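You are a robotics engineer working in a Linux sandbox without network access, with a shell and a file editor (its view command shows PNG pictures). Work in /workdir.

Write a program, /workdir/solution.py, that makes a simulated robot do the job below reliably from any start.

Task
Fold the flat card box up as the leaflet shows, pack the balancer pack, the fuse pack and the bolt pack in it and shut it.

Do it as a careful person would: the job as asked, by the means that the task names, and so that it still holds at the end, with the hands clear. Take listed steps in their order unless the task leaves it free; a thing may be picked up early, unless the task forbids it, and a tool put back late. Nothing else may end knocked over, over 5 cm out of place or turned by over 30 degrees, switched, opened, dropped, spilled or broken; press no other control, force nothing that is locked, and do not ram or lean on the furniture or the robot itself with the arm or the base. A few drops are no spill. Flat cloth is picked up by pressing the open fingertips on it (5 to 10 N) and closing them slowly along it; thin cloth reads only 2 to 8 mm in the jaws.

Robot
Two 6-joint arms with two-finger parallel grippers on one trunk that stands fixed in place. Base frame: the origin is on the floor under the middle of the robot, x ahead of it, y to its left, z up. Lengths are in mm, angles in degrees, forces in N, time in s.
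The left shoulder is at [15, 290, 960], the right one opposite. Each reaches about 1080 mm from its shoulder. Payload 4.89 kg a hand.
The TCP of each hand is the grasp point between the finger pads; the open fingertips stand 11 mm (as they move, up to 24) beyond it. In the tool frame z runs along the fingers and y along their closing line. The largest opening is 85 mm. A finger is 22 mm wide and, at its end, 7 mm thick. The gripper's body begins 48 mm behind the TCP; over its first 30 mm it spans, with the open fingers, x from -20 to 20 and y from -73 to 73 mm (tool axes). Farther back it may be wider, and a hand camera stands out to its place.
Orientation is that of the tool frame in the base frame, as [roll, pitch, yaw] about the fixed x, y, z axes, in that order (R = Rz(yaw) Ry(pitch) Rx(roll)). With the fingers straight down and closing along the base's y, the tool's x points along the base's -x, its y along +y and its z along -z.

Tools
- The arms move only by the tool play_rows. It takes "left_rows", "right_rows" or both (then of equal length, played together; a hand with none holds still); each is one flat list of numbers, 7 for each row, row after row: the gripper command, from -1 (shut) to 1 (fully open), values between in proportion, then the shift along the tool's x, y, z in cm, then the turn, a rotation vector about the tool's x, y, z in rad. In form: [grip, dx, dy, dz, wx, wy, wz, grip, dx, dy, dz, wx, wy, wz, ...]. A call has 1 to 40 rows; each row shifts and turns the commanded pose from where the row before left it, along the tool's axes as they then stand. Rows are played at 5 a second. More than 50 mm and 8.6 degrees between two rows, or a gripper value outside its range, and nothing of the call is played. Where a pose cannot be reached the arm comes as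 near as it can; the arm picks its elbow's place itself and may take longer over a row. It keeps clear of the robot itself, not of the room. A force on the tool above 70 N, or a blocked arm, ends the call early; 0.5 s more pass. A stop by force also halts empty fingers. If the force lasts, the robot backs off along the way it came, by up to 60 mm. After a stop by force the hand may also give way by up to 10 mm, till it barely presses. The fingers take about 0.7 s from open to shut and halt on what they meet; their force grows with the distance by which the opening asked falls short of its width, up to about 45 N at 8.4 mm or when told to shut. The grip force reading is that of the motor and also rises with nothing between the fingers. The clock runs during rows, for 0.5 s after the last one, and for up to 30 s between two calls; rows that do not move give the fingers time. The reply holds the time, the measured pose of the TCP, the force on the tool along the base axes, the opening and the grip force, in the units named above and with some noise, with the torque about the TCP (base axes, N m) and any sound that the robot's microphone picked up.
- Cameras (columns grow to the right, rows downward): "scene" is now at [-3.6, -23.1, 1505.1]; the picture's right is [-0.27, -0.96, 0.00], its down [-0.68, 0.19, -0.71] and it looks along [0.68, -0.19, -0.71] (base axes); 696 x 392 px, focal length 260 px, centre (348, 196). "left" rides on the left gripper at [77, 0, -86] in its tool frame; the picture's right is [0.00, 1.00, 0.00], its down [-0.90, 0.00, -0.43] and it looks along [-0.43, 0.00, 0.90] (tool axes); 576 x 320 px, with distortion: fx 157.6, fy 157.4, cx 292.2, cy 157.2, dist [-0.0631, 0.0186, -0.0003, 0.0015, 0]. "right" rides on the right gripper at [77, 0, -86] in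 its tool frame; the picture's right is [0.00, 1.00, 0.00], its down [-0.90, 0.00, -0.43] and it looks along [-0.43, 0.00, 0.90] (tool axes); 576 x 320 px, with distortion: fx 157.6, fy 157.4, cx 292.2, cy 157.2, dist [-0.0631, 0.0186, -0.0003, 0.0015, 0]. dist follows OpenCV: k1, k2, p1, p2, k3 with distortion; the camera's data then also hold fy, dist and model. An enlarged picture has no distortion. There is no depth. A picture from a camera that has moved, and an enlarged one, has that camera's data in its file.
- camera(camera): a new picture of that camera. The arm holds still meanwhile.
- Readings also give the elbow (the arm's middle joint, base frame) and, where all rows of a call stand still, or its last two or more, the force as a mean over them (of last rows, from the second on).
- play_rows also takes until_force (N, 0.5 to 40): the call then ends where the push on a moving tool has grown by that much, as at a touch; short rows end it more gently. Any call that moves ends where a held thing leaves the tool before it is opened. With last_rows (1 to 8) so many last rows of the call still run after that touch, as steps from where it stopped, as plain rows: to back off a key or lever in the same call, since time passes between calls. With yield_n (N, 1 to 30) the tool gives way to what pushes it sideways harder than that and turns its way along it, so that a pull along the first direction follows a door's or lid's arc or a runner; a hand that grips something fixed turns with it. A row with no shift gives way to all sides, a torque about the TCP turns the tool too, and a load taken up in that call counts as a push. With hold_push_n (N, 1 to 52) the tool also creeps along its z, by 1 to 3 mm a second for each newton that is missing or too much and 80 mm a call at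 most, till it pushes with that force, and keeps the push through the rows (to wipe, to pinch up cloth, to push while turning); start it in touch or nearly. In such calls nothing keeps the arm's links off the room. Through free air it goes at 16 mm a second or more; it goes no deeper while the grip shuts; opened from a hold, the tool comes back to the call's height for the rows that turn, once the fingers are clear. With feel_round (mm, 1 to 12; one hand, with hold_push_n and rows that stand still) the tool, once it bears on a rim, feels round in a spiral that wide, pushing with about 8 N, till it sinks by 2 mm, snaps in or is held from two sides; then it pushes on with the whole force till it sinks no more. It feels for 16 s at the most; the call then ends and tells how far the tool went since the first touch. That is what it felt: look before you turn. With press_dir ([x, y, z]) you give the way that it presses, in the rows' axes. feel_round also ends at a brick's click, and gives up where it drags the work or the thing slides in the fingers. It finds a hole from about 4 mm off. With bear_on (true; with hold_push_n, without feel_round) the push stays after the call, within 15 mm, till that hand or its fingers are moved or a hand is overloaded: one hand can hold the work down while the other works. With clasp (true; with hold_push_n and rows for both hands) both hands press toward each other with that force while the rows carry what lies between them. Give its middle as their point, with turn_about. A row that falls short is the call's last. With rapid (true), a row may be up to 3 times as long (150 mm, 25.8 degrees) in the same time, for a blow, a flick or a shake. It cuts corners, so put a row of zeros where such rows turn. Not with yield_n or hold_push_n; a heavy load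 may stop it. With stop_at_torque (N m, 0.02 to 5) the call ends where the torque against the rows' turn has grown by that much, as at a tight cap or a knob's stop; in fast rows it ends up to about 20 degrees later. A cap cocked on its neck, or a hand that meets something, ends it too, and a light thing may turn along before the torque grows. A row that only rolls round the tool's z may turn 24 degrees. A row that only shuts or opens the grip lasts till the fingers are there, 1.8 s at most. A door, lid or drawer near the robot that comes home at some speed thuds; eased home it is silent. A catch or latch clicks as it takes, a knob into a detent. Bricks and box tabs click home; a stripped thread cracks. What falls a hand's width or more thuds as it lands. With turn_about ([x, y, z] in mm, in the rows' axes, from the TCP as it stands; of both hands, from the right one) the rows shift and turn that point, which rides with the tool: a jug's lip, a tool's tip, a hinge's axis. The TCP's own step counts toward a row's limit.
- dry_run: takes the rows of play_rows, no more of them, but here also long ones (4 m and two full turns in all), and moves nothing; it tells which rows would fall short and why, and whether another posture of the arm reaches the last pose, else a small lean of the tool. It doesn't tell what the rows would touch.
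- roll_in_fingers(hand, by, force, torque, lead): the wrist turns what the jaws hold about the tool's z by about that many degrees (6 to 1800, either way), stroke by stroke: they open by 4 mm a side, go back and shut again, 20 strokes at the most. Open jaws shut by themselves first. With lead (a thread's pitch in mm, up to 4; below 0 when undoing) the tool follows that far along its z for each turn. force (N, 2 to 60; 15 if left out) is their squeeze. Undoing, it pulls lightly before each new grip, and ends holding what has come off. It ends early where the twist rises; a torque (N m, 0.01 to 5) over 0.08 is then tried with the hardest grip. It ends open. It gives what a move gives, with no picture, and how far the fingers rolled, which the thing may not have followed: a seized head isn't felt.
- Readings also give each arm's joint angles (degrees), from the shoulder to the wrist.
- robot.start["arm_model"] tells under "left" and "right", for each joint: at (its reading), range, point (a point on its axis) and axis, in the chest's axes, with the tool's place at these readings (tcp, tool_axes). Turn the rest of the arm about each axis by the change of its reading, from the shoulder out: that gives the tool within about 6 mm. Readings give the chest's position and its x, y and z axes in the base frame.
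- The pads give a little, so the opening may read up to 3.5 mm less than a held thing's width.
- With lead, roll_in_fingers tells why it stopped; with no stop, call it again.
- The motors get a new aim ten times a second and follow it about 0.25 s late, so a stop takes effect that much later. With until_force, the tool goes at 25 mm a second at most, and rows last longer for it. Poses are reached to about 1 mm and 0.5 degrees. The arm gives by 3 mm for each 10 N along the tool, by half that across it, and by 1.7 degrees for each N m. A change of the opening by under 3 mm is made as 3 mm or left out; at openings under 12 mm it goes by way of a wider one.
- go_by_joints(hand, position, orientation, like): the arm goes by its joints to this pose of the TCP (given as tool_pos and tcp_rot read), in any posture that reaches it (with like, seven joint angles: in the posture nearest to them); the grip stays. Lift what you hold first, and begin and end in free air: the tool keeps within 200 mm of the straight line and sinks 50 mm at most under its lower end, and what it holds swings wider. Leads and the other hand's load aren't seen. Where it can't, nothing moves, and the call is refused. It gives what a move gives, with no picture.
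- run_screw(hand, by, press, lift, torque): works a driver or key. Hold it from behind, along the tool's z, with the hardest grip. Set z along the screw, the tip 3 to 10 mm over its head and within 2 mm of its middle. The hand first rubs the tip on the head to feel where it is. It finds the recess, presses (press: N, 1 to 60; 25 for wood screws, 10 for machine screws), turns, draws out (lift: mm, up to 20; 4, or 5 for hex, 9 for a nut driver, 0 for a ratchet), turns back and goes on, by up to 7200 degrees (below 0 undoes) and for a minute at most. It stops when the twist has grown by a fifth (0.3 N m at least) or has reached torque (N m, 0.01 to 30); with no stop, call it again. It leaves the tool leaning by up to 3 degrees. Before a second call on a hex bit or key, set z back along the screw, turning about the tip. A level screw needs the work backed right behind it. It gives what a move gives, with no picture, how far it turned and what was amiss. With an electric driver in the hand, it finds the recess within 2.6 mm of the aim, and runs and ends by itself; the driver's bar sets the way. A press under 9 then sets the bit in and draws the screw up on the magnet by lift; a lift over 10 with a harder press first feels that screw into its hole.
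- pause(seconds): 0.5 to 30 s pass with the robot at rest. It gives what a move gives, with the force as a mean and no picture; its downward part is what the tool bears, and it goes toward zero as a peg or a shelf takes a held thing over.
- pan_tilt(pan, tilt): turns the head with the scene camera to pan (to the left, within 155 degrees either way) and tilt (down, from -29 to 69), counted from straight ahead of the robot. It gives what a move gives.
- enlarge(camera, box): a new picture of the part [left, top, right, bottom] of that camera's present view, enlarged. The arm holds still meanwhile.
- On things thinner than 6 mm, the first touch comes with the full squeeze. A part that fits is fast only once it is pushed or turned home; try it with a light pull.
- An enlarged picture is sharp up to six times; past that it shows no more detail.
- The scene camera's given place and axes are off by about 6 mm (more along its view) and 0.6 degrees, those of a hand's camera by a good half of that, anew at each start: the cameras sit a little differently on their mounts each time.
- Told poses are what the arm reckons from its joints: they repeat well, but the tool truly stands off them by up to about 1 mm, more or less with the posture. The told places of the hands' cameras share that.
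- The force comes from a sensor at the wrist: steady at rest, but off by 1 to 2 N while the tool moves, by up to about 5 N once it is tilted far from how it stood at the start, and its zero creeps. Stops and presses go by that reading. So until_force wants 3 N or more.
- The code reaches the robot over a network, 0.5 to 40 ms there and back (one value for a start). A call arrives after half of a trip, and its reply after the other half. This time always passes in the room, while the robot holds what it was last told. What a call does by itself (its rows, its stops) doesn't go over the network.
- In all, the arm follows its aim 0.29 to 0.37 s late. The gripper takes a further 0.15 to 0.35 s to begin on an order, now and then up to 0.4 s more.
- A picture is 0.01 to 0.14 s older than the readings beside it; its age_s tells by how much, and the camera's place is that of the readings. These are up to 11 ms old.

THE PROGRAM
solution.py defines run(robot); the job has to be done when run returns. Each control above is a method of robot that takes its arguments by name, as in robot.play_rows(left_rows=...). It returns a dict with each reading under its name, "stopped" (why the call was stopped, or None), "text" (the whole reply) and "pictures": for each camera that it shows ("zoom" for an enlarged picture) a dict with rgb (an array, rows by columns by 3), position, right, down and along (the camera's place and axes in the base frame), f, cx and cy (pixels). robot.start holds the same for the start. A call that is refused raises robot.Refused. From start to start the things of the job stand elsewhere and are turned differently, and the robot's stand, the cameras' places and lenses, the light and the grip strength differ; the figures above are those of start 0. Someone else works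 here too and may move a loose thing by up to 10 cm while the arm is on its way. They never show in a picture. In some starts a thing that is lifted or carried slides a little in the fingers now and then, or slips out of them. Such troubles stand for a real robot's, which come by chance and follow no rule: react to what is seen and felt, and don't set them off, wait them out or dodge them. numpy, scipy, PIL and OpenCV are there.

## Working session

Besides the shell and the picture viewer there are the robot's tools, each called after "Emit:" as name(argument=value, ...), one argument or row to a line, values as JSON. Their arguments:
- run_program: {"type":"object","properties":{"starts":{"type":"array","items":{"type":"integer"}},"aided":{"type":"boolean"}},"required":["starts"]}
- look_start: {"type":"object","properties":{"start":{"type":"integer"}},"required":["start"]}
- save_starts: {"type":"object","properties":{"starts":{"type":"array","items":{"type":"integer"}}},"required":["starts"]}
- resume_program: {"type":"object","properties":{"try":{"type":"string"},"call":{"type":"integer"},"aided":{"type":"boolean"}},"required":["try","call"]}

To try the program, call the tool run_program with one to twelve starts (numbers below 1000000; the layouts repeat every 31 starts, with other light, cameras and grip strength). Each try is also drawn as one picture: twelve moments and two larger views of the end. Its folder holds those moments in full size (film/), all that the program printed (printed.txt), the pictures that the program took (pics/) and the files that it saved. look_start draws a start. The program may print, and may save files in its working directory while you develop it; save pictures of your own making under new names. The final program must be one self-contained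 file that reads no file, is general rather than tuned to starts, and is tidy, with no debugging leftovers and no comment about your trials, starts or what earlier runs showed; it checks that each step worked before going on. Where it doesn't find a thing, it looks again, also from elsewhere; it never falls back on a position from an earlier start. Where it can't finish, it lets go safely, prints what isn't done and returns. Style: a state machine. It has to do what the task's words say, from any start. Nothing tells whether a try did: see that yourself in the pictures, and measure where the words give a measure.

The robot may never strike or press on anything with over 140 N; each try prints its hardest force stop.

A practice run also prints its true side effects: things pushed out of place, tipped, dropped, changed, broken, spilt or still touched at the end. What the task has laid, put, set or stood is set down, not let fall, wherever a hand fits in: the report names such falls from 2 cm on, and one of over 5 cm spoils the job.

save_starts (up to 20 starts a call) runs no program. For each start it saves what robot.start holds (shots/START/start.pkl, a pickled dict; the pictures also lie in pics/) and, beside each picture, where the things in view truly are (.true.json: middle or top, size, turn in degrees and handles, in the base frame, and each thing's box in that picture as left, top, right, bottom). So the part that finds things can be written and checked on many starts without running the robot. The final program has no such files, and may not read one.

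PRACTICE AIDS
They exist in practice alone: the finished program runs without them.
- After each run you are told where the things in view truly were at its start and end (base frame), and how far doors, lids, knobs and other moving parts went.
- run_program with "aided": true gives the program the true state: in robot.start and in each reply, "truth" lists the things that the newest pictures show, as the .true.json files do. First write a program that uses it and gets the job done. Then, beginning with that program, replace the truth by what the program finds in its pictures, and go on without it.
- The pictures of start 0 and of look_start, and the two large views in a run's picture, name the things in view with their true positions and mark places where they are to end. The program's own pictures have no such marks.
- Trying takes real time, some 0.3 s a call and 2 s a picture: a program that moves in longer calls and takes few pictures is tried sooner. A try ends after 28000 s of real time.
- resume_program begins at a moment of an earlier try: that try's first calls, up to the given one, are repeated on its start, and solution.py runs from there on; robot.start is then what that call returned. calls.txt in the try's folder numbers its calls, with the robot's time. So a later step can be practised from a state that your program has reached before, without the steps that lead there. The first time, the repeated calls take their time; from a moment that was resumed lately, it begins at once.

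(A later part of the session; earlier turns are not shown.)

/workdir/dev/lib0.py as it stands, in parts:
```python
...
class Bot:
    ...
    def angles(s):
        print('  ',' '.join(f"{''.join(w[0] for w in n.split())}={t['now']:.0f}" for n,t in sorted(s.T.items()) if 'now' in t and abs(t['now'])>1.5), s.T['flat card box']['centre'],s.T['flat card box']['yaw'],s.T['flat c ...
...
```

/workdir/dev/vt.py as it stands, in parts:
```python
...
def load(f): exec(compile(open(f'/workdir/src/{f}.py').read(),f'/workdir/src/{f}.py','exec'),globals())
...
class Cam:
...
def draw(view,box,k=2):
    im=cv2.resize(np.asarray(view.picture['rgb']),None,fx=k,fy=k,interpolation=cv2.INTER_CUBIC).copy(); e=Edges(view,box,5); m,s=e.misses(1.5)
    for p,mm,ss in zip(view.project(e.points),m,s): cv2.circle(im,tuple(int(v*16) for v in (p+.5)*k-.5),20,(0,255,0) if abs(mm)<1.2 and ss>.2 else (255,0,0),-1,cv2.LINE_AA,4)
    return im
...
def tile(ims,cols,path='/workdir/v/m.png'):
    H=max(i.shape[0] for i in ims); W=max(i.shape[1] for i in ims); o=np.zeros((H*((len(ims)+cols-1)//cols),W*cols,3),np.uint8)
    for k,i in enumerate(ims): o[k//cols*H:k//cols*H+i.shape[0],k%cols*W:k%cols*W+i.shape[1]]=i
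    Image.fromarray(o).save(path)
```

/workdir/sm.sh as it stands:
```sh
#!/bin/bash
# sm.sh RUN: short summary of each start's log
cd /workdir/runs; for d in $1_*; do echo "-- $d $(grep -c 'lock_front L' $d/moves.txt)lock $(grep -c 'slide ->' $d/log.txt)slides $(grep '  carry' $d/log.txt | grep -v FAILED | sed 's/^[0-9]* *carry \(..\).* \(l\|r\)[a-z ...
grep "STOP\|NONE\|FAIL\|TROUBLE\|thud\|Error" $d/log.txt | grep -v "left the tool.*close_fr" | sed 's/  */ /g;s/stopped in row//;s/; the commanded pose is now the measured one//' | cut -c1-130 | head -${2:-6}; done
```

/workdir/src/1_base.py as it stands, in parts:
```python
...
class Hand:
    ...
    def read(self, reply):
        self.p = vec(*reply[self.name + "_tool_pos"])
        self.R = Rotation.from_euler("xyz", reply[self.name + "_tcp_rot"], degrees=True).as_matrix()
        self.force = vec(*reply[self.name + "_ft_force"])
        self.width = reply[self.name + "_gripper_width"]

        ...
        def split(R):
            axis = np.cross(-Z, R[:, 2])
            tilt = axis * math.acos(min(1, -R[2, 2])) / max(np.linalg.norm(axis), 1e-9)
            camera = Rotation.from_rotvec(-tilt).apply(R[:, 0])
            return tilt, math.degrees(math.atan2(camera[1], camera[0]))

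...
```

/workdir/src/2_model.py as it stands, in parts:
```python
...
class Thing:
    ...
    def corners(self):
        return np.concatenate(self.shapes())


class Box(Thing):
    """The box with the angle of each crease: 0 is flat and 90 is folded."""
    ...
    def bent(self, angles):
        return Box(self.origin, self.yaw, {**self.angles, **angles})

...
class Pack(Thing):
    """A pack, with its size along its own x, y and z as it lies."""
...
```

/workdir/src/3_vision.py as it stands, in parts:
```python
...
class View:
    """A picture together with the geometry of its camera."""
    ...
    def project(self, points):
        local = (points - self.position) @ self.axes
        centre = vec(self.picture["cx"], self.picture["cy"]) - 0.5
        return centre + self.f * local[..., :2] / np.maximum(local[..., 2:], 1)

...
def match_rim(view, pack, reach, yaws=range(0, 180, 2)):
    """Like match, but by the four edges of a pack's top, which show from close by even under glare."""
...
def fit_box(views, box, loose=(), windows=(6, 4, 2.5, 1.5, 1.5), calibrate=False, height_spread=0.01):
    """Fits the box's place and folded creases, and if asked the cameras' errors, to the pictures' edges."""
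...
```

Emit:
run_program(
  starts=[34,37,42,45,46,47,48,49],
  aided=true,
)

```text
start 34: the program ran to its end; ended at 851 s after 381 calls; force stops 0; side effects: none; picture: runs/059_start34/film.png
truly, at the start (base frame, mm): flat card box middle [803.0, -397.0, 741.0], turned 168.0 degrees; balancer pack middle [1030.0, -114.0, 749.0], turned 178.0 degrees; flat card box inside top [803.0, -398.0, 743.0], turned 168.0 degrees; fuse pack middle [895.0, -150.0, 748.0], turned -39.0 degrees; bolt pack middle [771.0, -126.0, 748.0], turned -60.0 degrees; flat card box right back ear middle [666.0, -469.0, 741.0], turned to 0.0 degrees (shut 90.0, open 0.0); flat card box right side middle [687.0, -371.0, 741.0], turned to -0.0 degrees (shut 90.0, open 0.0); flat card box right lid wing middle [655.0, -571.0, 741.0], turned to 0.0 degrees (shut 90.0, open 0.0); flat card box right front ear middle [709.0, -274.0, 741.0], turned to -0.0 degrees (shut 90.0, open 0.0); flat card box back wall middle [782.0, -496.0, 741.0], turned to -0.0 degrees (shut 90.0, open 0.0); flat card box lid middle [761.0, -590.0, 741.0], turned to -0.0 degrees (shut 90.0, open 0.0); flat card box front wall middle [825.0, -297.0, 741.0], turned to -0.0 degrees (shut 90.0, open 0.0); folded red t-shirt middle [890.0, 153.0, 771.0], turned -89.0 degrees; flat card box wall top middle [832.0, -267.0, 741.0], turned to -0.0 degrees (shut 90.0, open 0.0); flat card box inner wall middle [838.0, -238.0, 741.0], turned to -0.0 degrees (shut 90.0, open 0.0); folded red t-shirt middle [894.0, 146.0, 750.0], turned -91.0 degrees
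truly, at the end (base frame, mm): flat card box middle [764.0, -172.0, 741.0], turned 179.0 degrees; balancer pack middle [764.0, -176.0, 752.0], turned 88.0 degrees; flat card box inside top [764.0, -174.0, 743.0], turned 179.0 degrees; bolt pack middle [818.0, -177.0, 751.0], turned -91.0 degrees
truly, parts that move: flat card box right back ear turns from 90 (shut) to 0 (open) degrees: 0 at the start, -40.5 to 160.9 on the way, 92.9 at the end; flat card box right side turns from 90 (shut) to 0 (open) degrees: -0 at the start, -0 to 150.5 on the way, 89.5 at the end; flat card box right lid wing turns from 90 (shut) to 0 (open) degrees: 0 at the start, 0 to 162.6 on the way, 94.7 at the end; flat card box right front ear turns from 90 (shut) to 0 (open) degrees: -0 at the start, -43 to 144.9 on the way, 89.6 at the end; flat card box back wall turns from 90 (shut) to 0 (open) degrees: -0 at the start, -0.2 to 90.6 on the way, 88.1 at the end; flat card box lid turns from 90 (shut) to 0 (open) degrees: -0 at the start, -0.5 to 92.6 on the way, 92.6 at the end; flat card box front wall turns from 90 (shut) to 0 (open) degrees: -0 at the start, -0.8 to 90.7 on the way, 89.5 at the end; flat card box wall top turns from 90 (shut) to 0 (open) degrees: -0 at the start, -0.5 to 84.1 on the way, 82.7 at the end
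The box is folded, packed and shut.

start 37: the program ran to its end; ended at 768 s after 355 calls; force stops 0; side effects: none; picture: runs/059_start37/film.png
truly, at the start (base frame, mm): flat card box middle [867.0, -354.0, 741.0], turned -175.0 degrees; balancer pack middle [724.0, -151.0, 749.0], turned 58.0 degrees; flat card box inside top [867.0, -355.0, 743.0], turned -175.0 degrees; fuse pack middle [964.0, -93.0, 748.0], turned 147.0 degrees; bolt pack middle [779.0, -11.0, 748.0], turned -172.0 degrees; flat card box right side middle [748.0, -365.0, 741.0], turned to -0.0 degrees (shut 90.0, open 0.0); flat card box right front ear middle [739.0, -265.0, 741.0], turned to -0.0 degrees (shut 90.0, open 0.0); flat card box right back ear middle [757.0, -464.0, 741.0], turned to 0.0 degrees (shut 90.0, open 0.0); folded red t-shirt middle [890.0, 203.0, 771.0], turned -89.0 degrees
truly, at the end (base frame, mm): flat card box middle [769.0, -165.0, 741.0], turned -180.0 degrees; balancer pack middle [770.0, -168.0, 752.0], turned -90.0 degrees; flat card box inside top [769.0, -167.0, 743.0], turned -180.0 degrees; fuse pack middle [822.0, -168.0, 751.0], turned 90.0 degrees; bolt pack middle [717.0, -168.0, 751.0], turned -90.0 degrees
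truly, parts that move: flat card box right side turns from 90 (shut) to 0 (open) degrees: -0 at the start, -0 to 150.5 on the way, 89.5 at the end; flat card box right front ear turns from 90 (shut) to 0 (open) degrees: -0 at the start, -43.3 to 146.2 on the way, 89.6 at the end; flat card box right back ear turns from 90 (shut) to 0 (open) degrees: 0 at the start, -40 to 165.7 on the way, 93.6 at the end; flat card box lid turns from 90 (shut) to 0 (open) degrees: -0 at the start, -0.5 to 92.5 on the way, 92.5 at the end; flat card box back wall turns from 90 (shut) to 0 (open) degrees: -0 at the start, -0.3 to 90.6 on the way, 88.2 at the end; flat card box left lid wing turns from 90 (shut) to 0 (open) degrees: 0 at the start, 0 to 158 on the way, 92.4 at the end; flat card box left back ear turns from 90 (shut) to 0 (open) degrees: 0 at the start, -47.7 to 164.1 on the way, 93.5 at the end; flat card box lid flap turns from 90 (shut) to 0 (open) degrees: 0 at the start, 0 to 109.8 on the way, 87.4 at the end
The box is folded, packed and shut.

start 42: the program ran to its end; ended at 760 s after 355 calls; force stops 0; side effects: none; picture: runs/059_start42/film.png
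truly, at the start (base frame, mm): flat card box middle [829.0, -357.0, 741.0], turned 169.0 degrees; balancer pack middle [959.0, -31.0, 749.0], turned 13.0 degrees; flat card box inside top [828.0, -359.0, 743.0], turned 169.0 degrees; fuse pack middle [748.0, -50.0, 748.0], turned -67.0 degrees; bolt pack middle [739.0, -119.0, 748.0], turned 178.0 degrees; flat card box right side middle [712.0, -335.0, 741.0], turned to -0.0 degrees (shut 90.0, open 0.0); flat card box right back ear middle [693.0, -433.0, 741.0], turned to 0.0 degrees (shut 90.0, open 0.0); flat card box right front ear middle [731.0, -236.0, 741.0], turned to -0.0 degrees (shut 90.0, open 0.0); flat card box right lid wing middle [685.0, -535.0, 741.0], turned to 0.0 degrees (shut 90.0, open 0.0); flat card box back wall middle [809.0, -457.0, 741.0], turned to -0.0 degrees (shut 90.0, open 0.0); flat card box front wall middle [848.0, -257.0, 741.0], turned to -0.0 degrees (shut 90.0, open 0.0); flat card box lid middle [791.0, -552.0, 741.0], turned to -0.0 degrees (shut 90.0, open 0.0); flat card box wall top middle [854.0, -227.0, 741.0], turned to -0.0 degrees (shut 90.0, open 0.0); flat card box inner wall middle [860.0, -197.0, 741.0], turned to -0.0 degrees (shut 90.0, open 0.0); flat card box lid flap middle [774.0, -642.0, 741.0], turned to 0.0 degrees (shut 90.0, open 0.0)
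truly, at the end (base frame, mm): flat card box middle [764.0, -172.0, 741.0], turned 179.0 degrees; balancer pack middle [764.0, -174.0, 752.0], turned -91.0 degrees; flat card box inside top [764.0, -174.0, 743.0], turned 179.0 degrees; fuse pack middle [712.0, -174.0, 751.0], turned 89.0 degrees; bolt pack middle [818.0, -176.0, 751.0], turned 89.0 degrees
truly, parts that move: flat card box right side turns from 90 (shut) to 0 (open) degrees: -0 at the start, -0 to 150.6 on the way, 89.4 at the end; flat card box right back ear turns from 90 (shut) to 0 (open) degrees: 0 at the start, -41 to 164.2 on the way, 93.4 at the end; flat card box right front ear turns from 90 (shut) to 0 (open) degrees: -0 at the start, -43.6 to 146.4 on the way, 89.6 at the end; flat card box right lid wing turns from 90 (shut) to 0 (open) degrees: 0 at the start, 0 to 158.7 on the way, 92 at the end; flat card box back wall turns from 90 (shut) to 0 (open) degrees: -0 at the start, -0.5 to 90.6 on the way, 88.1 at the end; flat card box front wall turns from 90 (shut) to 0 (open) degrees: -0 at the start, -0.3 to 90.7 on the way, 89.5 at the end; flat card box lid turns from 90 (shut) to 0 (open) degrees: -0 at the start, -0.5 to 91.9 on the way, 91.9 at the end; flat card box wall top turns from 90 (shut) to 0 (open) degrees: -0 at the start, -0.5 to 84.6 on the way, 83.3 at the end
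The box is folded, packed and shut.

start 45: the program ran to its end; ended at 430 s after 199 calls; force stops 0; side effects: none; picture: runs/059_start45/film.png
truly, at the start (base frame, mm): flat card box middle [725.0, -300.0, 741.0], turned -167.0 degrees; balancer pack middle [632.0, -31.0, 749.0], turned -58.0 degrees; flat card box inside top [726.0, -302.0, 743.0], turned -167.0 degrees; fuse pack middle [988.0, -154.0, 748.0], turned 34.0 degrees; bolt pack middle [744.0, -49.0, 748.0], turned -8.0 degrees; flat card box right back ear middle [631.0, -424.0, 741.0], turned to 0.0 degrees (shut 90.0, open 0.0); flat card box right lid wing middle [664.0, -520.0, 741.0], turned to 0.0 degrees (shut 90.0, open 0.0); flat card box back wall middle [748.0, -399.0, 741.0], turned to -0.0 degrees (shut 90.0, open 0.0); flat card box right side middle [609.0, -326.0, 741.0], turned to 0.0 degrees (shut 90.0, open 0.0); flat card box lid middle [769.0, -493.0, 741.0], turned to -0.0 degrees (shut 90.0, open 0.0); flat card box lid flap middle [789.0, -583.0, 741.0], turned to 0.0 degrees (shut 90.0, open 0.0); folded red t-shirt middle [790.0, 153.0, 771.0], turned -89.0 degrees; flat card box right front ear middle [587.0, -229.0, 741.0], turned to -0.0 degrees (shut 90.0, open 0.0); flat card box left back ear middle [863.0, -371.0, 741.0], turned to 0.0 degrees (shut 90.0, open 0.0); flat card box left lid wing middle [875.0, -473.0, 741.0], turned to 0.0 degrees (shut 90.0, open 0.0); folded red t-shirt middle [794.0, 146.0, 750.0], turned -91.0 degrees
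truly, at the end (base frame, mm): flat card box middle [630.0, -334.0, 742.0], turned -180.0 degrees; balancer pack middle [632.0, -31.0, 749.0], turned -58.0 degrees; flat card box inside top [630.0, -336.0, 743.0], turned -180.0 degrees; fuse pack middle [988.0, -154.0, 748.0], turned 34.0 degrees; bolt pack middle [744.0, -49.0, 748.0], turned -8.0 degrees; flat card box right lid wing middle [523.0, -536.0, 742.0], turned to 0.0 degrees (shut 90.0, open 0.0); flat card box right back ear middle [567.0, -401.0, 770.0], turned to 98.0 degrees (shut 90.0, open 0.0); flat card box right side middle [538.0, -335.0, 769.0], turned to 89.0 degrees (shut 90.0, open 0.0); flat card box lid middle [631.0, -532.0, 741.0], turned to 0.0 degrees (shut 90.0, open 0.0); flat card box lid flap middle [632.0, -624.0, 742.0], turned to 0.1 degrees (shut 90.0, open 0.0); flat card box back wall middle [630.0, -436.0, 741.0], turned to 0.0 degrees (shut 90.0, open 0.0); flat card box left back ear middle [692.0, -401.0, 769.0], turned to 96.0 degrees (shut 90.0, open 0.0); flat card box right front ear middle [566.0, -260.0, 770.0], turned to 83.7 degrees (shut 90.0, open 0.0); folded red t-shirt middle [790.0, 153.0, 771.0], turned -89.0 degrees; flat card box left lid wing middle [739.0, -535.0, 742.0], turned to 0.0 degrees (shut 90.0, open 0.0); folded red t-shirt middle [794.0, 146.0, 750.0], turned -91.0 degrees
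truly, parts that move: flat card box right back ear turns from 90 (shut) to 0 (open) degrees: 0 at the start, -41.9 to 167.1 on the way, 98 at the end; flat card box right lid wing turns from 90 (shut) to 0 (open) degrees: 0 at the start, 0 to 0.1 on the way, 0 at the end; flat card box back wall turns from 90 (shut) to 0 (open) degrees: -0 at the start, -0.2 to -0 on the way, 0 at the end; flat card box right side turns from 90 (shut) to 0 (open) degrees: 0 at the start, 0 to 151.7 on the way, 89 at the end; flat card box lid turns from 90 (shut) to 0 (open) degrees: -0 at the start, -0 to 0.2 on the way, 0 at the end; flat card box lid flap turns from 90 (shut) to 0 (open) degrees: 0 at the start, 0 to 0.1 on the way, 0.1 at the end; flat card box right front ear turns from 90 (shut) to 0 (open) degrees: -0 at the start, -47.7 to 143.7 on the way, 83.7 at the end; flat card box left back ear turns from 90 (shut) to 0 (open) degrees: 0 at the start, -47.4 to 164 on the way, 96 at the end
Could not crease the top of the front wall: the box is not to be seen in the shape that it should have
Could not crease the top of the front wall: the box is not to be seen in the shape that it should have
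Could not crease the top of the front wall: the box is not to be seen in the shape that it should have
Could not crease the top of the front wall: the box is not to be seen in the shape that it should have
Not done: crease the top of the front wall; raise the front wall; roll the front wall over and lock it; slide the tray along the edge; fold the lid's wings and flap; raise the back wall; pack the three packs; shut the lid

start 46: the program ran to its end; ended at 743 s after 339 calls; force stops 0; side effects: none; picture: runs/059_start46/film.png
truly, at the start (base frame, mm): flat card box middle [782.0, -412.0, 741.0], turned 168.0 degrees; balancer pack middle [988.0, -58.0, 749.0], turned -20.0 degrees; flat card box inside top [782.0, -414.0, 743.0], turned 168.0 degrees; fuse pack middle [882.0, -154.0, 748.0], turned 109.0 degrees; bolt pack middle [783.0, -159.0, 748.0], turned 55.0 degrees; flat card box right back ear middle [645.0, -486.0, 741.0], turned to 0.0 degrees (shut 90.0, open 0.0); flat card box right lid wing middle [635.0, -587.0, 741.0], turned to 0.0 degrees (shut 90.0, open 0.0); flat card box right side middle [666.0, -388.0, 741.0], turned to -0.0 degrees (shut 90.0, open 0.0); flat card box right front ear middle [686.0, -290.0, 741.0], turned to -0.0 degrees (shut 90.0, open 0.0); flat card box back wall middle [761.0, -512.0, 741.0], turned to -0.0 degrees (shut 90.0, open 0.0); flat card box lid middle [742.0, -606.0, 741.0], turned to -0.0 degrees (shut 90.0, open 0.0); flat card box lid flap middle [723.0, -696.0, 741.0], turned to 0.0 degrees (shut 90.0, open 0.0); folded red t-shirt middle [840.0, 153.0, 771.0], turned -89.0 degrees; folded red t-shirt middle [844.0, 146.0, 750.0], turned -91.0 degrees; flat card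 box front wall middle [803.0, -312.0, 741.0], turned to -0.0 degrees (shut 90.0, open 0.0); flat card box wall top middle [810.0, -282.0, 741.0], turned to -0.0 degrees (shut 90.0, open 0.0)
truly, at the end (base frame, mm): flat card box middle [714.0, -221.0, 741.0], turned 180.0 degrees; balancer pack middle [714.0, -222.0, 752.0], turned -90.0 degrees; flat card box inside top [714.0, -223.0, 743.0], turned 180.0 degrees; fuse pack middle [766.0, -222.0, 751.0], turned 90.0 degrees; bolt pack middle [661.0, -223.0, 751.0], turned 90.0 degrees; flat card box right back ear middle [651.0, -290.0, 769.0], turned to 93.3 degrees (shut 90.0, open 0.0); folded red t-shirt middle [840.0, 153.0, 771.0], turned -89.0 degrees; flat card box right lid wing middle [630.0, -225.0, 776.0], turned to 100.0 degrees (shut 90.0, open 0.0)
truly, parts that move: flat card box right back ear turns from 90 (shut) to 0 (open) degrees: 0 at the start, -39.8 to 165.3 on the way, 93.3 at the end; flat card box right lid wing turns from 90 (shut) to 0 (open) degrees: 0 at the start, 0 to 171.5 on the way, 100 at the end; flat card box right side turns from 90 (shut) to 0 (open) degrees: -0 at the start, -0 to 150.7 on the way, 89.5 at the end; flat card box right front ear turns from 90 (shut) to 0 (open) degrees: -0 at the start, -44.1 to 145.9 on the way, 89.6 at the end; flat card box back wall turns from 90 (shut) to 0 (open) degrees: -0 at the start, -0.5 to 90.6 on the way, 88.1 at the end; flat card box lid turns from 90 (shut) to 0 (open) degrees: -0 at the start, -0.5 to 92.2 on the way, 92.2 at the end; flat card box lid flap turns from 90 (shut) to 0 (open) degrees: 0 at the start, 0 to 109.9 on the way, 87.6 at the end; flat card box front wall turns from 90 (shut) to 0 (open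) degrees: -0 at the start, -0.4 to 90.5 on the way, 89.5 at the end
The box is folded, packed and shut.

start 47: the program ran to its end; ended at 711 s after 321 calls; force stops 0; side effects: none; picture: runs/059_start47/film.png
truly, at the start (base frame, mm): flat card box middle [785.0, -260.0, 741.0], turned 156.0 degrees; balancer pack middle [1008.0, -123.0, 749.0], turned -15.0 degrees; flat card box inside top [784.0, -261.0, 743.0], turned 156.0 degrees; fuse pack middle [833.0, 5.0, 748.0], turned 74.0 degrees; bolt pack middle [679.0, 47.0, 748.0], turned -28.0 degrees; flat card box lid middle [704.0, -441.0, 741.0], turned to -0.0 degrees (shut 90.0, open 0.0); flat card box right lid wing middle [604.0, -400.0, 741.0], turned to 0.0 degrees (shut 90.0, open 0.0); flat card box back wall middle [743.0, -353.0, 741.0], turned to -0.0 degrees (shut 90.0, open 0.0); flat card box lid flap middle [666.0, -524.0, 741.0], turned to 0.0 degrees (shut 90.0, open 0.0); flat card box right back ear middle [635.0, -302.0, 741.0], turned to 0.0 degrees (shut 90.0, open 0.0); flat card box left lid wing middle [801.0, -488.0, 741.0], turned to 0.0 degrees (shut 90.0, open 0.0); flat card box left back ear middle [852.0, -400.0, 741.0], turned to 0.0 degrees (shut 90.0, open 0.0); flat card box right side middle [676.0, -211.0, 741.0], turned to -0.0 degrees (shut 90.0, open 0.0); flat card box left side middle [893.0, -308.0, 741.0], turned to -0.0 degrees (shut 90.0, open 0.0); flat card box right front ear middle [717.0, -120.0, 741.0], turned to -0.0 degrees (shut 90.0, open 0.0); folded red t-shirt middle [840.0, 253.0, 771.0], turned -89.0 degrees
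truly, at the end (base frame, mm): flat card box middle [715.0, -164.0, 741.0], turned 179.0 degrees; balancer pack middle [715.0, -166.0, 752.0], turned 88.0 degrees; flat card box inside top [715.0, -165.0, 743.0], turned 179.0 degrees; fuse pack middle [664.0, -165.0, 751.0], turned -91.0 degrees; bolt pack middle [769.0, -166.0, 751.0], turned -91.0 degrees; folded red t-shirt middle [840.0, 253.0, 771.0], turned -89.0 degrees; folded red t-shirt middle [844.0, 246.0, 750.0], turned -91.0 degrees
truly, parts that move: flat card box lid turns from 90 (shut) to 0 (open) degrees: -0 at the start, -0.4 to 91.6 on the way, 91.6 at the end; flat card box right lid wing turns from 90 (shut) to 0 (open) degrees: 0 at the start, 0 to 164.5 on the way, 95.9 at the end; flat card box back wall turns from 90 (shut) to 0 (open) degrees: -0 at the start, -0.2 to 90.6 on the way, 88.1 at the end; flat card box lid flap turns from 90 (shut) to 0 (open) degrees: 0 at the start, 0 to 111.5 on the way, 88.2 at the end; flat card box right back ear turns from 90 (shut) to 0 (open) degrees: 0 at the start, -40.4 to 163 on the way, 93.1 at the end; flat card box left lid wing turns from 90 (shut) to 0 (open) degrees: 0 at the start, 0 to 157.5 on the way, 92.1 at the end; flat card box left back ear turns from 90 (shut) to 0 (open) degrees: 0 at the start, -46.9 to 165.4 on the way, 92.9 at the end; flat card box right side turns from 90 (shut) to 0 (open) degrees: -0 at the start, -0 to 150.7 on the way, 89.3 at the end
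The box is folded, packed and shut.

start 48: the program ran to its end; ended at 781 s after 344 calls; force stops 0; side effects: none; picture: runs/059_start48/film.png
truly, at the start (base frame, mm): flat card box middle [815.0, -309.0, 741.0], turned 179.0 degrees; balancer pack middle [782.0, -17.0, 749.0], turned -92.0 degrees; flat card box inside top [815.0, -311.0, 743.0], turned 179.0 degrees; fuse pack middle [867.0, -28.0, 748.0], turned -73.0 degrees; bolt pack middle [1016.0, -77.0, 748.0], turned 96.0 degrees; flat card box right back ear middle [695.0, -408.0, 741.0], turned to 0.0 degrees (shut 90.0, open 0.0); flat card box right side middle [696.0, -308.0, 741.0], turned to -0.0 degrees (shut 90.0, open 0.0); folded red t-shirt middle [840.0, 203.0, 771.0], turned -89.0 degrees; flat card box right lid wing middle [705.0, -510.0, 741.0], turned to 0.0 degrees (shut 90.0, open 0.0); folded red t-shirt middle [844.0, 196.0, 750.0], turned -91.0 degrees; flat card box right front ear middle [697.0, -208.0, 741.0], turned to -0.0 degrees (shut 90.0, open 0.0); flat card box back wall middle [814.0, -411.0, 741.0], turned to -0.0 degrees (shut 90.0, open 0.0); flat card box lid middle [813.0, -507.0, 741.0], turned to -0.0 degrees (shut 90.0, open 0.0); flat card box front wall middle [816.0, -207.0, 741.0], turned to -0.0 degrees (shut 90.0, open 0.0); flat card box lid flap middle [812.0, -599.0, 741.0], turned to 0.0 degrees (shut 90.0, open 0.0); flat card box wall top middle [817.0, -177.0, 741.0], turned to -0.0 degrees (shut 90.0, open 0.0)
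truly, at the end (base frame, mm): flat card box middle [717.0, -210.0, 741.0], turned 179.0 degrees; balancer pack middle [717.0, -212.0, 752.0], turned 89.0 degrees; flat card box inside top [717.0, -211.0, 743.0], turned 179.0 degrees; fuse pack middle [771.0, -212.0, 751.0], turned -90.0 degrees; bolt pack middle [665.0, -211.0, 751.0], turned -91.0 degrees; flat card box right back ear middle [653.0, -278.0, 769.0], turned to 92.9 degrees (shut 90.0, open 0.0); folded red t-shirt middle [840.0, 203.0, 771.0], turned -89.0 degrees
truly, parts that move: flat card box right back ear turns from 90 (shut) to 0 (open) degrees: 0 at the start, -40.4 to 162 on the way, 92.9 at the end; flat card box right side turns from 90 (shut) to 0 (open) degrees: -0 at the start, -0 to 150.8 on the way, 89.5 at the end; flat card box right lid wing turns from 90 (shut) to 0 (open) degrees: 0 at the start, 0 to 165.2 on the way, 96.3 at the end; flat card box right front ear turns from 90 (shut) to 0 (open) degrees: -0 at the start, -44.3 to 144.1 on the way, 89.6 at the end; flat card box back wall turns from 90 (shut) to 0 (open) degrees: -0 at the start, -0.7 to 90.6 on the way, 88.1 at the end; flat card box lid turns from 90 (shut) to 0 (open) degrees: -0 at the start, -0.4 to 92.5 on the way, 92.5 at the end; flat card box front wall turns from 90 (shut) to 0 (open) degrees: -0 at the start, -0.7 to 90.6 on the way, 89.5 at the end; flat card box lid flap turns from 90 (shut) to 0 (open) degrees: 0 at the start, 0 to 108.6 on the way, 87.3 at the end
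The box is folded, packed and shut.

start 49: the program ran to its end; ended at 702 s after 317 calls; force stops 0; side effects: none; picture: runs/059_start49/film.png
truly, at the start (base frame, mm): flat card box middle [834.0, -310.0, 741.0], turned 173.0 degrees; balancer pack middle [974.0, -29.0, 749.0], turned -45.0 degrees; flat card box inside top [834.0, -312.0, 743.0], turned 173.0 degrees; fuse pack middle [819.0, 57.0, 748.0], turned 113.0 degrees; bolt pack middle [737.0, 27.0, 748.0], turned 65.0 degrees; flat card box right back ear middle [704.0, -396.0, 741.0], turned to 0.0 degrees (shut 90.0, open 0.0); flat card box right side middle [716.0, -296.0, 741.0], turned to -0.0 degrees (shut 90.0, open 0.0); flat card box right lid wing middle [703.0, -498.0, 741.0], turned to 0.0 degrees (shut 90.0, open 0.0); flat card box right front ear middle [728.0, -197.0, 741.0], turned to -0.0 degrees (shut 90.0, open 0.0); flat card box back wall middle [822.0, -412.0, 741.0], turned to -0.0 degrees (shut 90.0, open 0.0); folded red t-shirt middle [840.0, 253.0, 771.0], turned -89.0 degrees; flat card box lid middle [810.0, -507.0, 741.0], turned to -0.0 degrees (shut 90.0, open 0.0); folded red t-shirt middle [844.0, 246.0, 750.0], turned -91.0 degrees; flat card box lid flap middle [800.0, -599.0, 741.0], turned to 0.0 degrees (shut 90.0, open 0.0); flat card box front wall middle [846.0, -209.0, 741.0], turned to -0.0 degrees (shut 90.0, open 0.0)
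truly, at the end (base frame, mm): flat card box middle [715.0, -161.0, 741.0], turned 179.0 degrees; balancer pack middle [716.0, -166.0, 752.0], turned -91.0 degrees; flat card box inside top [715.0, -162.0, 743.0], turned 179.0 degrees; fuse pack middle [664.0, -162.0, 751.0], turned -92.0 degrees; bolt pack middle [770.0, -165.0, 751.0], turned 89.0 degrees; folded red t-shirt middle [840.0, 253.0, 771.0], turned -89.0 degrees; folded red t-shirt middle [844.0, 246.0, 750.0], turned -91.0 degrees
truly, parts that move: flat card box right back ear turns from 90 (shut) to 0 (open) degrees: 0 at the start, -41.2 to 165 on the way, 93.4 at the end; flat card box right side turns from 90 (shut) to 0 (open) degrees: -0 at the start, -0 to 150.9 on the way, 89.4 at the end; flat card box right lid wing turns from 90 (shut) to 0 (open) degrees: 0 at the start, 0 to 165.9 on the way, 96.5 at the end; flat card box right front ear turns from 90 (shut) to 0 (open) degrees: -0 at the start, -44.6 to 148.5 on the way, 89.6 at the end; flat card box back wall turns from 90 (shut) to 0 (open) degrees: -0 at the start, -0.3 to 90.6 on the way, 88.1 at the end; flat card box lid turns from 90 (shut) to 0 (open) degrees: -0 at the start, -0.5 to 91.8 on the way, 91.8 at the end; flat card box lid flap turns from 90 (shut) to 0 (open) degrees: 0 at the start, 0 to 111.5 on the way, 88 at the end; flat card box front wall turns from 90 (shut) to 0 (open) degrees: -0 at the start, -0.5 to 90.5 on the way, 89.6 at the end
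The box is folded, packed and shut.
```

```bash
cd /workdir && ./sm.sh 059
```

```text
-- 059_start34 3lock 5slides bo:r1,8,24 fu:r1,0,24 bo:r1,8,24 ba:r0,34,24 fu:l1,0,24 bo:r1,15,24 r0.89[-0,9-0,3] r0.85[-10,4-6,] r0.78[-1,2,] r0.91[0,0,] r0.87[0,0,]
26 spot right NONE, guess bolt [ 772.3 -127.3 740. ] 120 err [-61.7 24.7 0.5] 0 c0.95 r0.99 r0.43 c0.41
28 spot right NONE, guess bolt [ 772.3 -127.3 740. ] 120 err [-61.7 24.7 0.5] 0 r0.61 c0.40
-- 059_start37 3lock 4slides ba:l1,0,24 bo:l2,0,24 ba:r2,0,24 fu:r1,15,24 bo:l1,0,24 r0.91[0,50,8] r0.87[1,30,6] r0.94[0,1,] r0.89[1,-0,] r0.90[-1,-1,]
-- 059_start42 3lock 4slides fu:l0,0,24 bo:l0,8,24 ba:r2,25,24 fu:l1,0,9 bo:r1,8,24 r0.90[-2,72,4] r0.59[4,615,9] r0.96[-0,-1,] r0.95[1,-0,] r0.81[1,-0,]
323 spot right NONE, guess bolt [ 815.5 -180.8 743.2] 89 err [-2.5 1.2 0.7] -1 r0.81HELD[ 1. -0.] r0.90 c0.57
-- 059_start45 0lock 2slides  
133 look FAILED the box is not to be seen in the shape that it should have
133 TROUBLE the box is not to be seen in the shape that it should have @ 
153 look FAILED the box is not to be seen in the shape that it should have
153 TROUBLE the box is not to be seen in the shape that it should have @ 
173 look FAILED the box is not to be seen in the shape that it should have
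173 TROUBLE the box is not to be seen in the shape that it should have @ 
-- 059_start46 3lock 4slides bo:r1,0,24 ba:r0,34,24 fu:r1,0,24 bo:l1,0,24 r0.91[1,10,9] r0.91[1,-0,] r0.93[-1,0,] r0.97[-1,0,]
-- 059_start47 3lock 4slides ba:r0,25,24 fu:l1,0,24 bo:r1,0,24 r0.88[0,2,] r0.92[-2,0,] r0.88[-0,-1,]
-- 059_start48 3lock 3slides ba:r2,0,24 fu:r1,0,24 bo:r1,34,24 bo:l1,0,24 r0.93[0,0,] r0.87[-1,0,] r0.86[1,0,1] r0.90[-1,0,]
-- 059_start49 3lock 3slides ba:l0,34,24 fu:l1,0,24 bo:r1,0,24 r0.80[3,2,] r0.94[0,0,] r0.72[-1,1,]
```

```bash
cd /workdir; sed -n '/== fold the near front/,/^153/p' runs/059_start45/log.txt | sed 's/  */ /g' | cut -c1-150; sed -n '/^12[3-9] \|^13[0-6] /p' runs/059_start45/moves.txt | sed 's/  */ /g'; grep -A1 "carry fuse" runs/059_start34/log.txt | head -2 | cut -c1-150;  grep "HELD" runs/059_start34/log.txt | sed -n 2p; cat > dev/t8.py <<'EOF'
# t8.py RUN:CALL ...: draws looks (true shape for failed ones) and held/spot pictures
exec(open('/workdir/dev/vt.py').read())
ims=[]
for a in sys.argv[1:]:
    run,call=a.split(':'); D=pickle.load(open(f'/workdir/runs/{run}/data.pkl','rb'))
    x=[x for x in D if x['kind']=='held'][int(call[1:])] if call[0]=='h' else [x for x in D if x['call']==int(call) and x['kind']!='state'][0]
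    c=Cam('scene'); c.error=x['error']; c.table_warmth=x['warmth']; v=View(c,x['pic'])
    if x['kind']=='look':
        b=Box(*x['after']).bent({**(x['expected'] or {}),**x['true']}); print(fit_box([v],b,list(x['expected'] or ())),{k:round(v) for k,v in b.angles.items() if v}); ims.append(draw(v,b,1))
    else:
        p=Pack(*x['guess']); s,q=match_rim(v,p,18,[p.yaw]); im=x['pic']['rgb'].copy(); print(s)
        for t,col in ((p,(0,255,0)),(q,(255,0,0))): cv2.polylines(im,[cv2.convexHull(v.project(t.corners()[1::2]).astype(np.int32))],True,col,1)
        ims.append(im)
tile(ims,2)
EOF
python3 dev/t8.py 059_start45:133 059_start34:h1 059_start42:h1 059_start42:323
```

```text
104 == fold the near front ear in t=221
108 look [ 625.8 -331.3] 180.3 err [-0.2 -0.3] 0.3 s0.98
119 look [ 627.2 -332.3] 180.3 err [ 0.2 -0.3] 0.3 s0.98 nfe 83(84)
119 == crease the top of the front wall t=258
122 look [ 626.8 -332.6] 180.3 err [-0.2 -0.6] -0.7 s0.96
133 look FAILED the box is not to be seen in the shape that it should have
133 look [ 626.8 -332.6] 180.3 err [-1.2 -0.6] -0.7 s0.62 iw 0(23) fw 0(-0)
133 TROUBLE the box is not to be seen in the shape that it should have @ 
139 == crease the top of the front wall t=298
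142 look [ 627.9 -332.7] 180.2 err [-0.1 0.3] 0.2 s0.87 iw 0(23)
153 look FAILED the box is not to be seen in the shape that it should have
123 hand_over/hold/press_on L [585 -92 880] w0.0 F[0 0 1] R* [ 627 -210 764] w0.0 F[-2 1 0] 
124 hold/press_on/bear L [584 -92 881] w0.0 F[0 0 1] R* [ 627 -210 763] w0.0 F[-12 3 42] 
125 crease_inner_wall/lift_edge/travel L* [ 498 -151 731] w0.0 F[ 0 -3 -3] R [ 627 -211 763] w0.0 F[-12 4 44] 
126 crease_inner_wall/lift_edge L* [ 527 -150 730] w0.0 F[ 0 -3 -2] R [ 627 -211 763] w0.0 F[-12 4 45] 
127 crease_inner_wall/lift_edge/crease L* [ 526 -154 779] w0.0 F[-3 0 -9] R [ 628 -212 763] w0.0 F[-11 0 43] 
128 crease_inner_wall/lift_edge/crease L* [ 528 -146 754] w0.0 F[ 0 -3 -3] R [ 628 -212 763] w0.0 F[-11 1 44] 
129 crease_inner_wall/lift_edge L* [ 485 -146 823] w0.0 F[-1 -3 -3] R [ 628 -212 763] w0.0 F[-11 0 43] 
130 crease_inner_wall/step_aside/travel L* [585 -93 880] w0.0 F[ 0 -1 0] R [ 628 -212 763] w0.0 F[-11 1 44] 
134 let_go/lift L* [585 -94 970] w0.0 F[0 0 0] R [ 628 -212 763] w0.0 F[-10 1 44] 
135 let_go/lift L [586 -94 970] w0.0 F[ 0 -1 0] R* [ 627 -209 837] w0.0 F[-1 0 -1] 
136 let_go/stand_clear/go L* [ 479 300 1000] w0.0 F[1 0 1] R [ 627 -209 837] w0.0 F[-2 0 0] 
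33   carry fuse [ 894.5 -151.4  740. ] 140  err [-0.5 -1.4  0.5] -1 right (1, 0, 24) -> [743.4  61.5 740.1] 110
36   spot right fuse [ 895.1 -150.7  740. ] 140  err [ 0.1 -0.7  0.5] -1 c0.89 r1.00 r1.00
62   spot right bolt [934.3 -53.4 740.1] 120  err [-0.7 -1.4  0.6] 0 r0.85HELD[-10.4  -6. ] r1.00
0.7493131 {'front wall': -1, 'wall top': 2, 'inner wall': 25, 'near side': 89, 'near back ear': 98, 'near front ear': 84, 'far side': 90, 'far back ear': 96, 'far front ear': 85}
0.8542226552963257
0.591044545173645
0.8893101215362549
```

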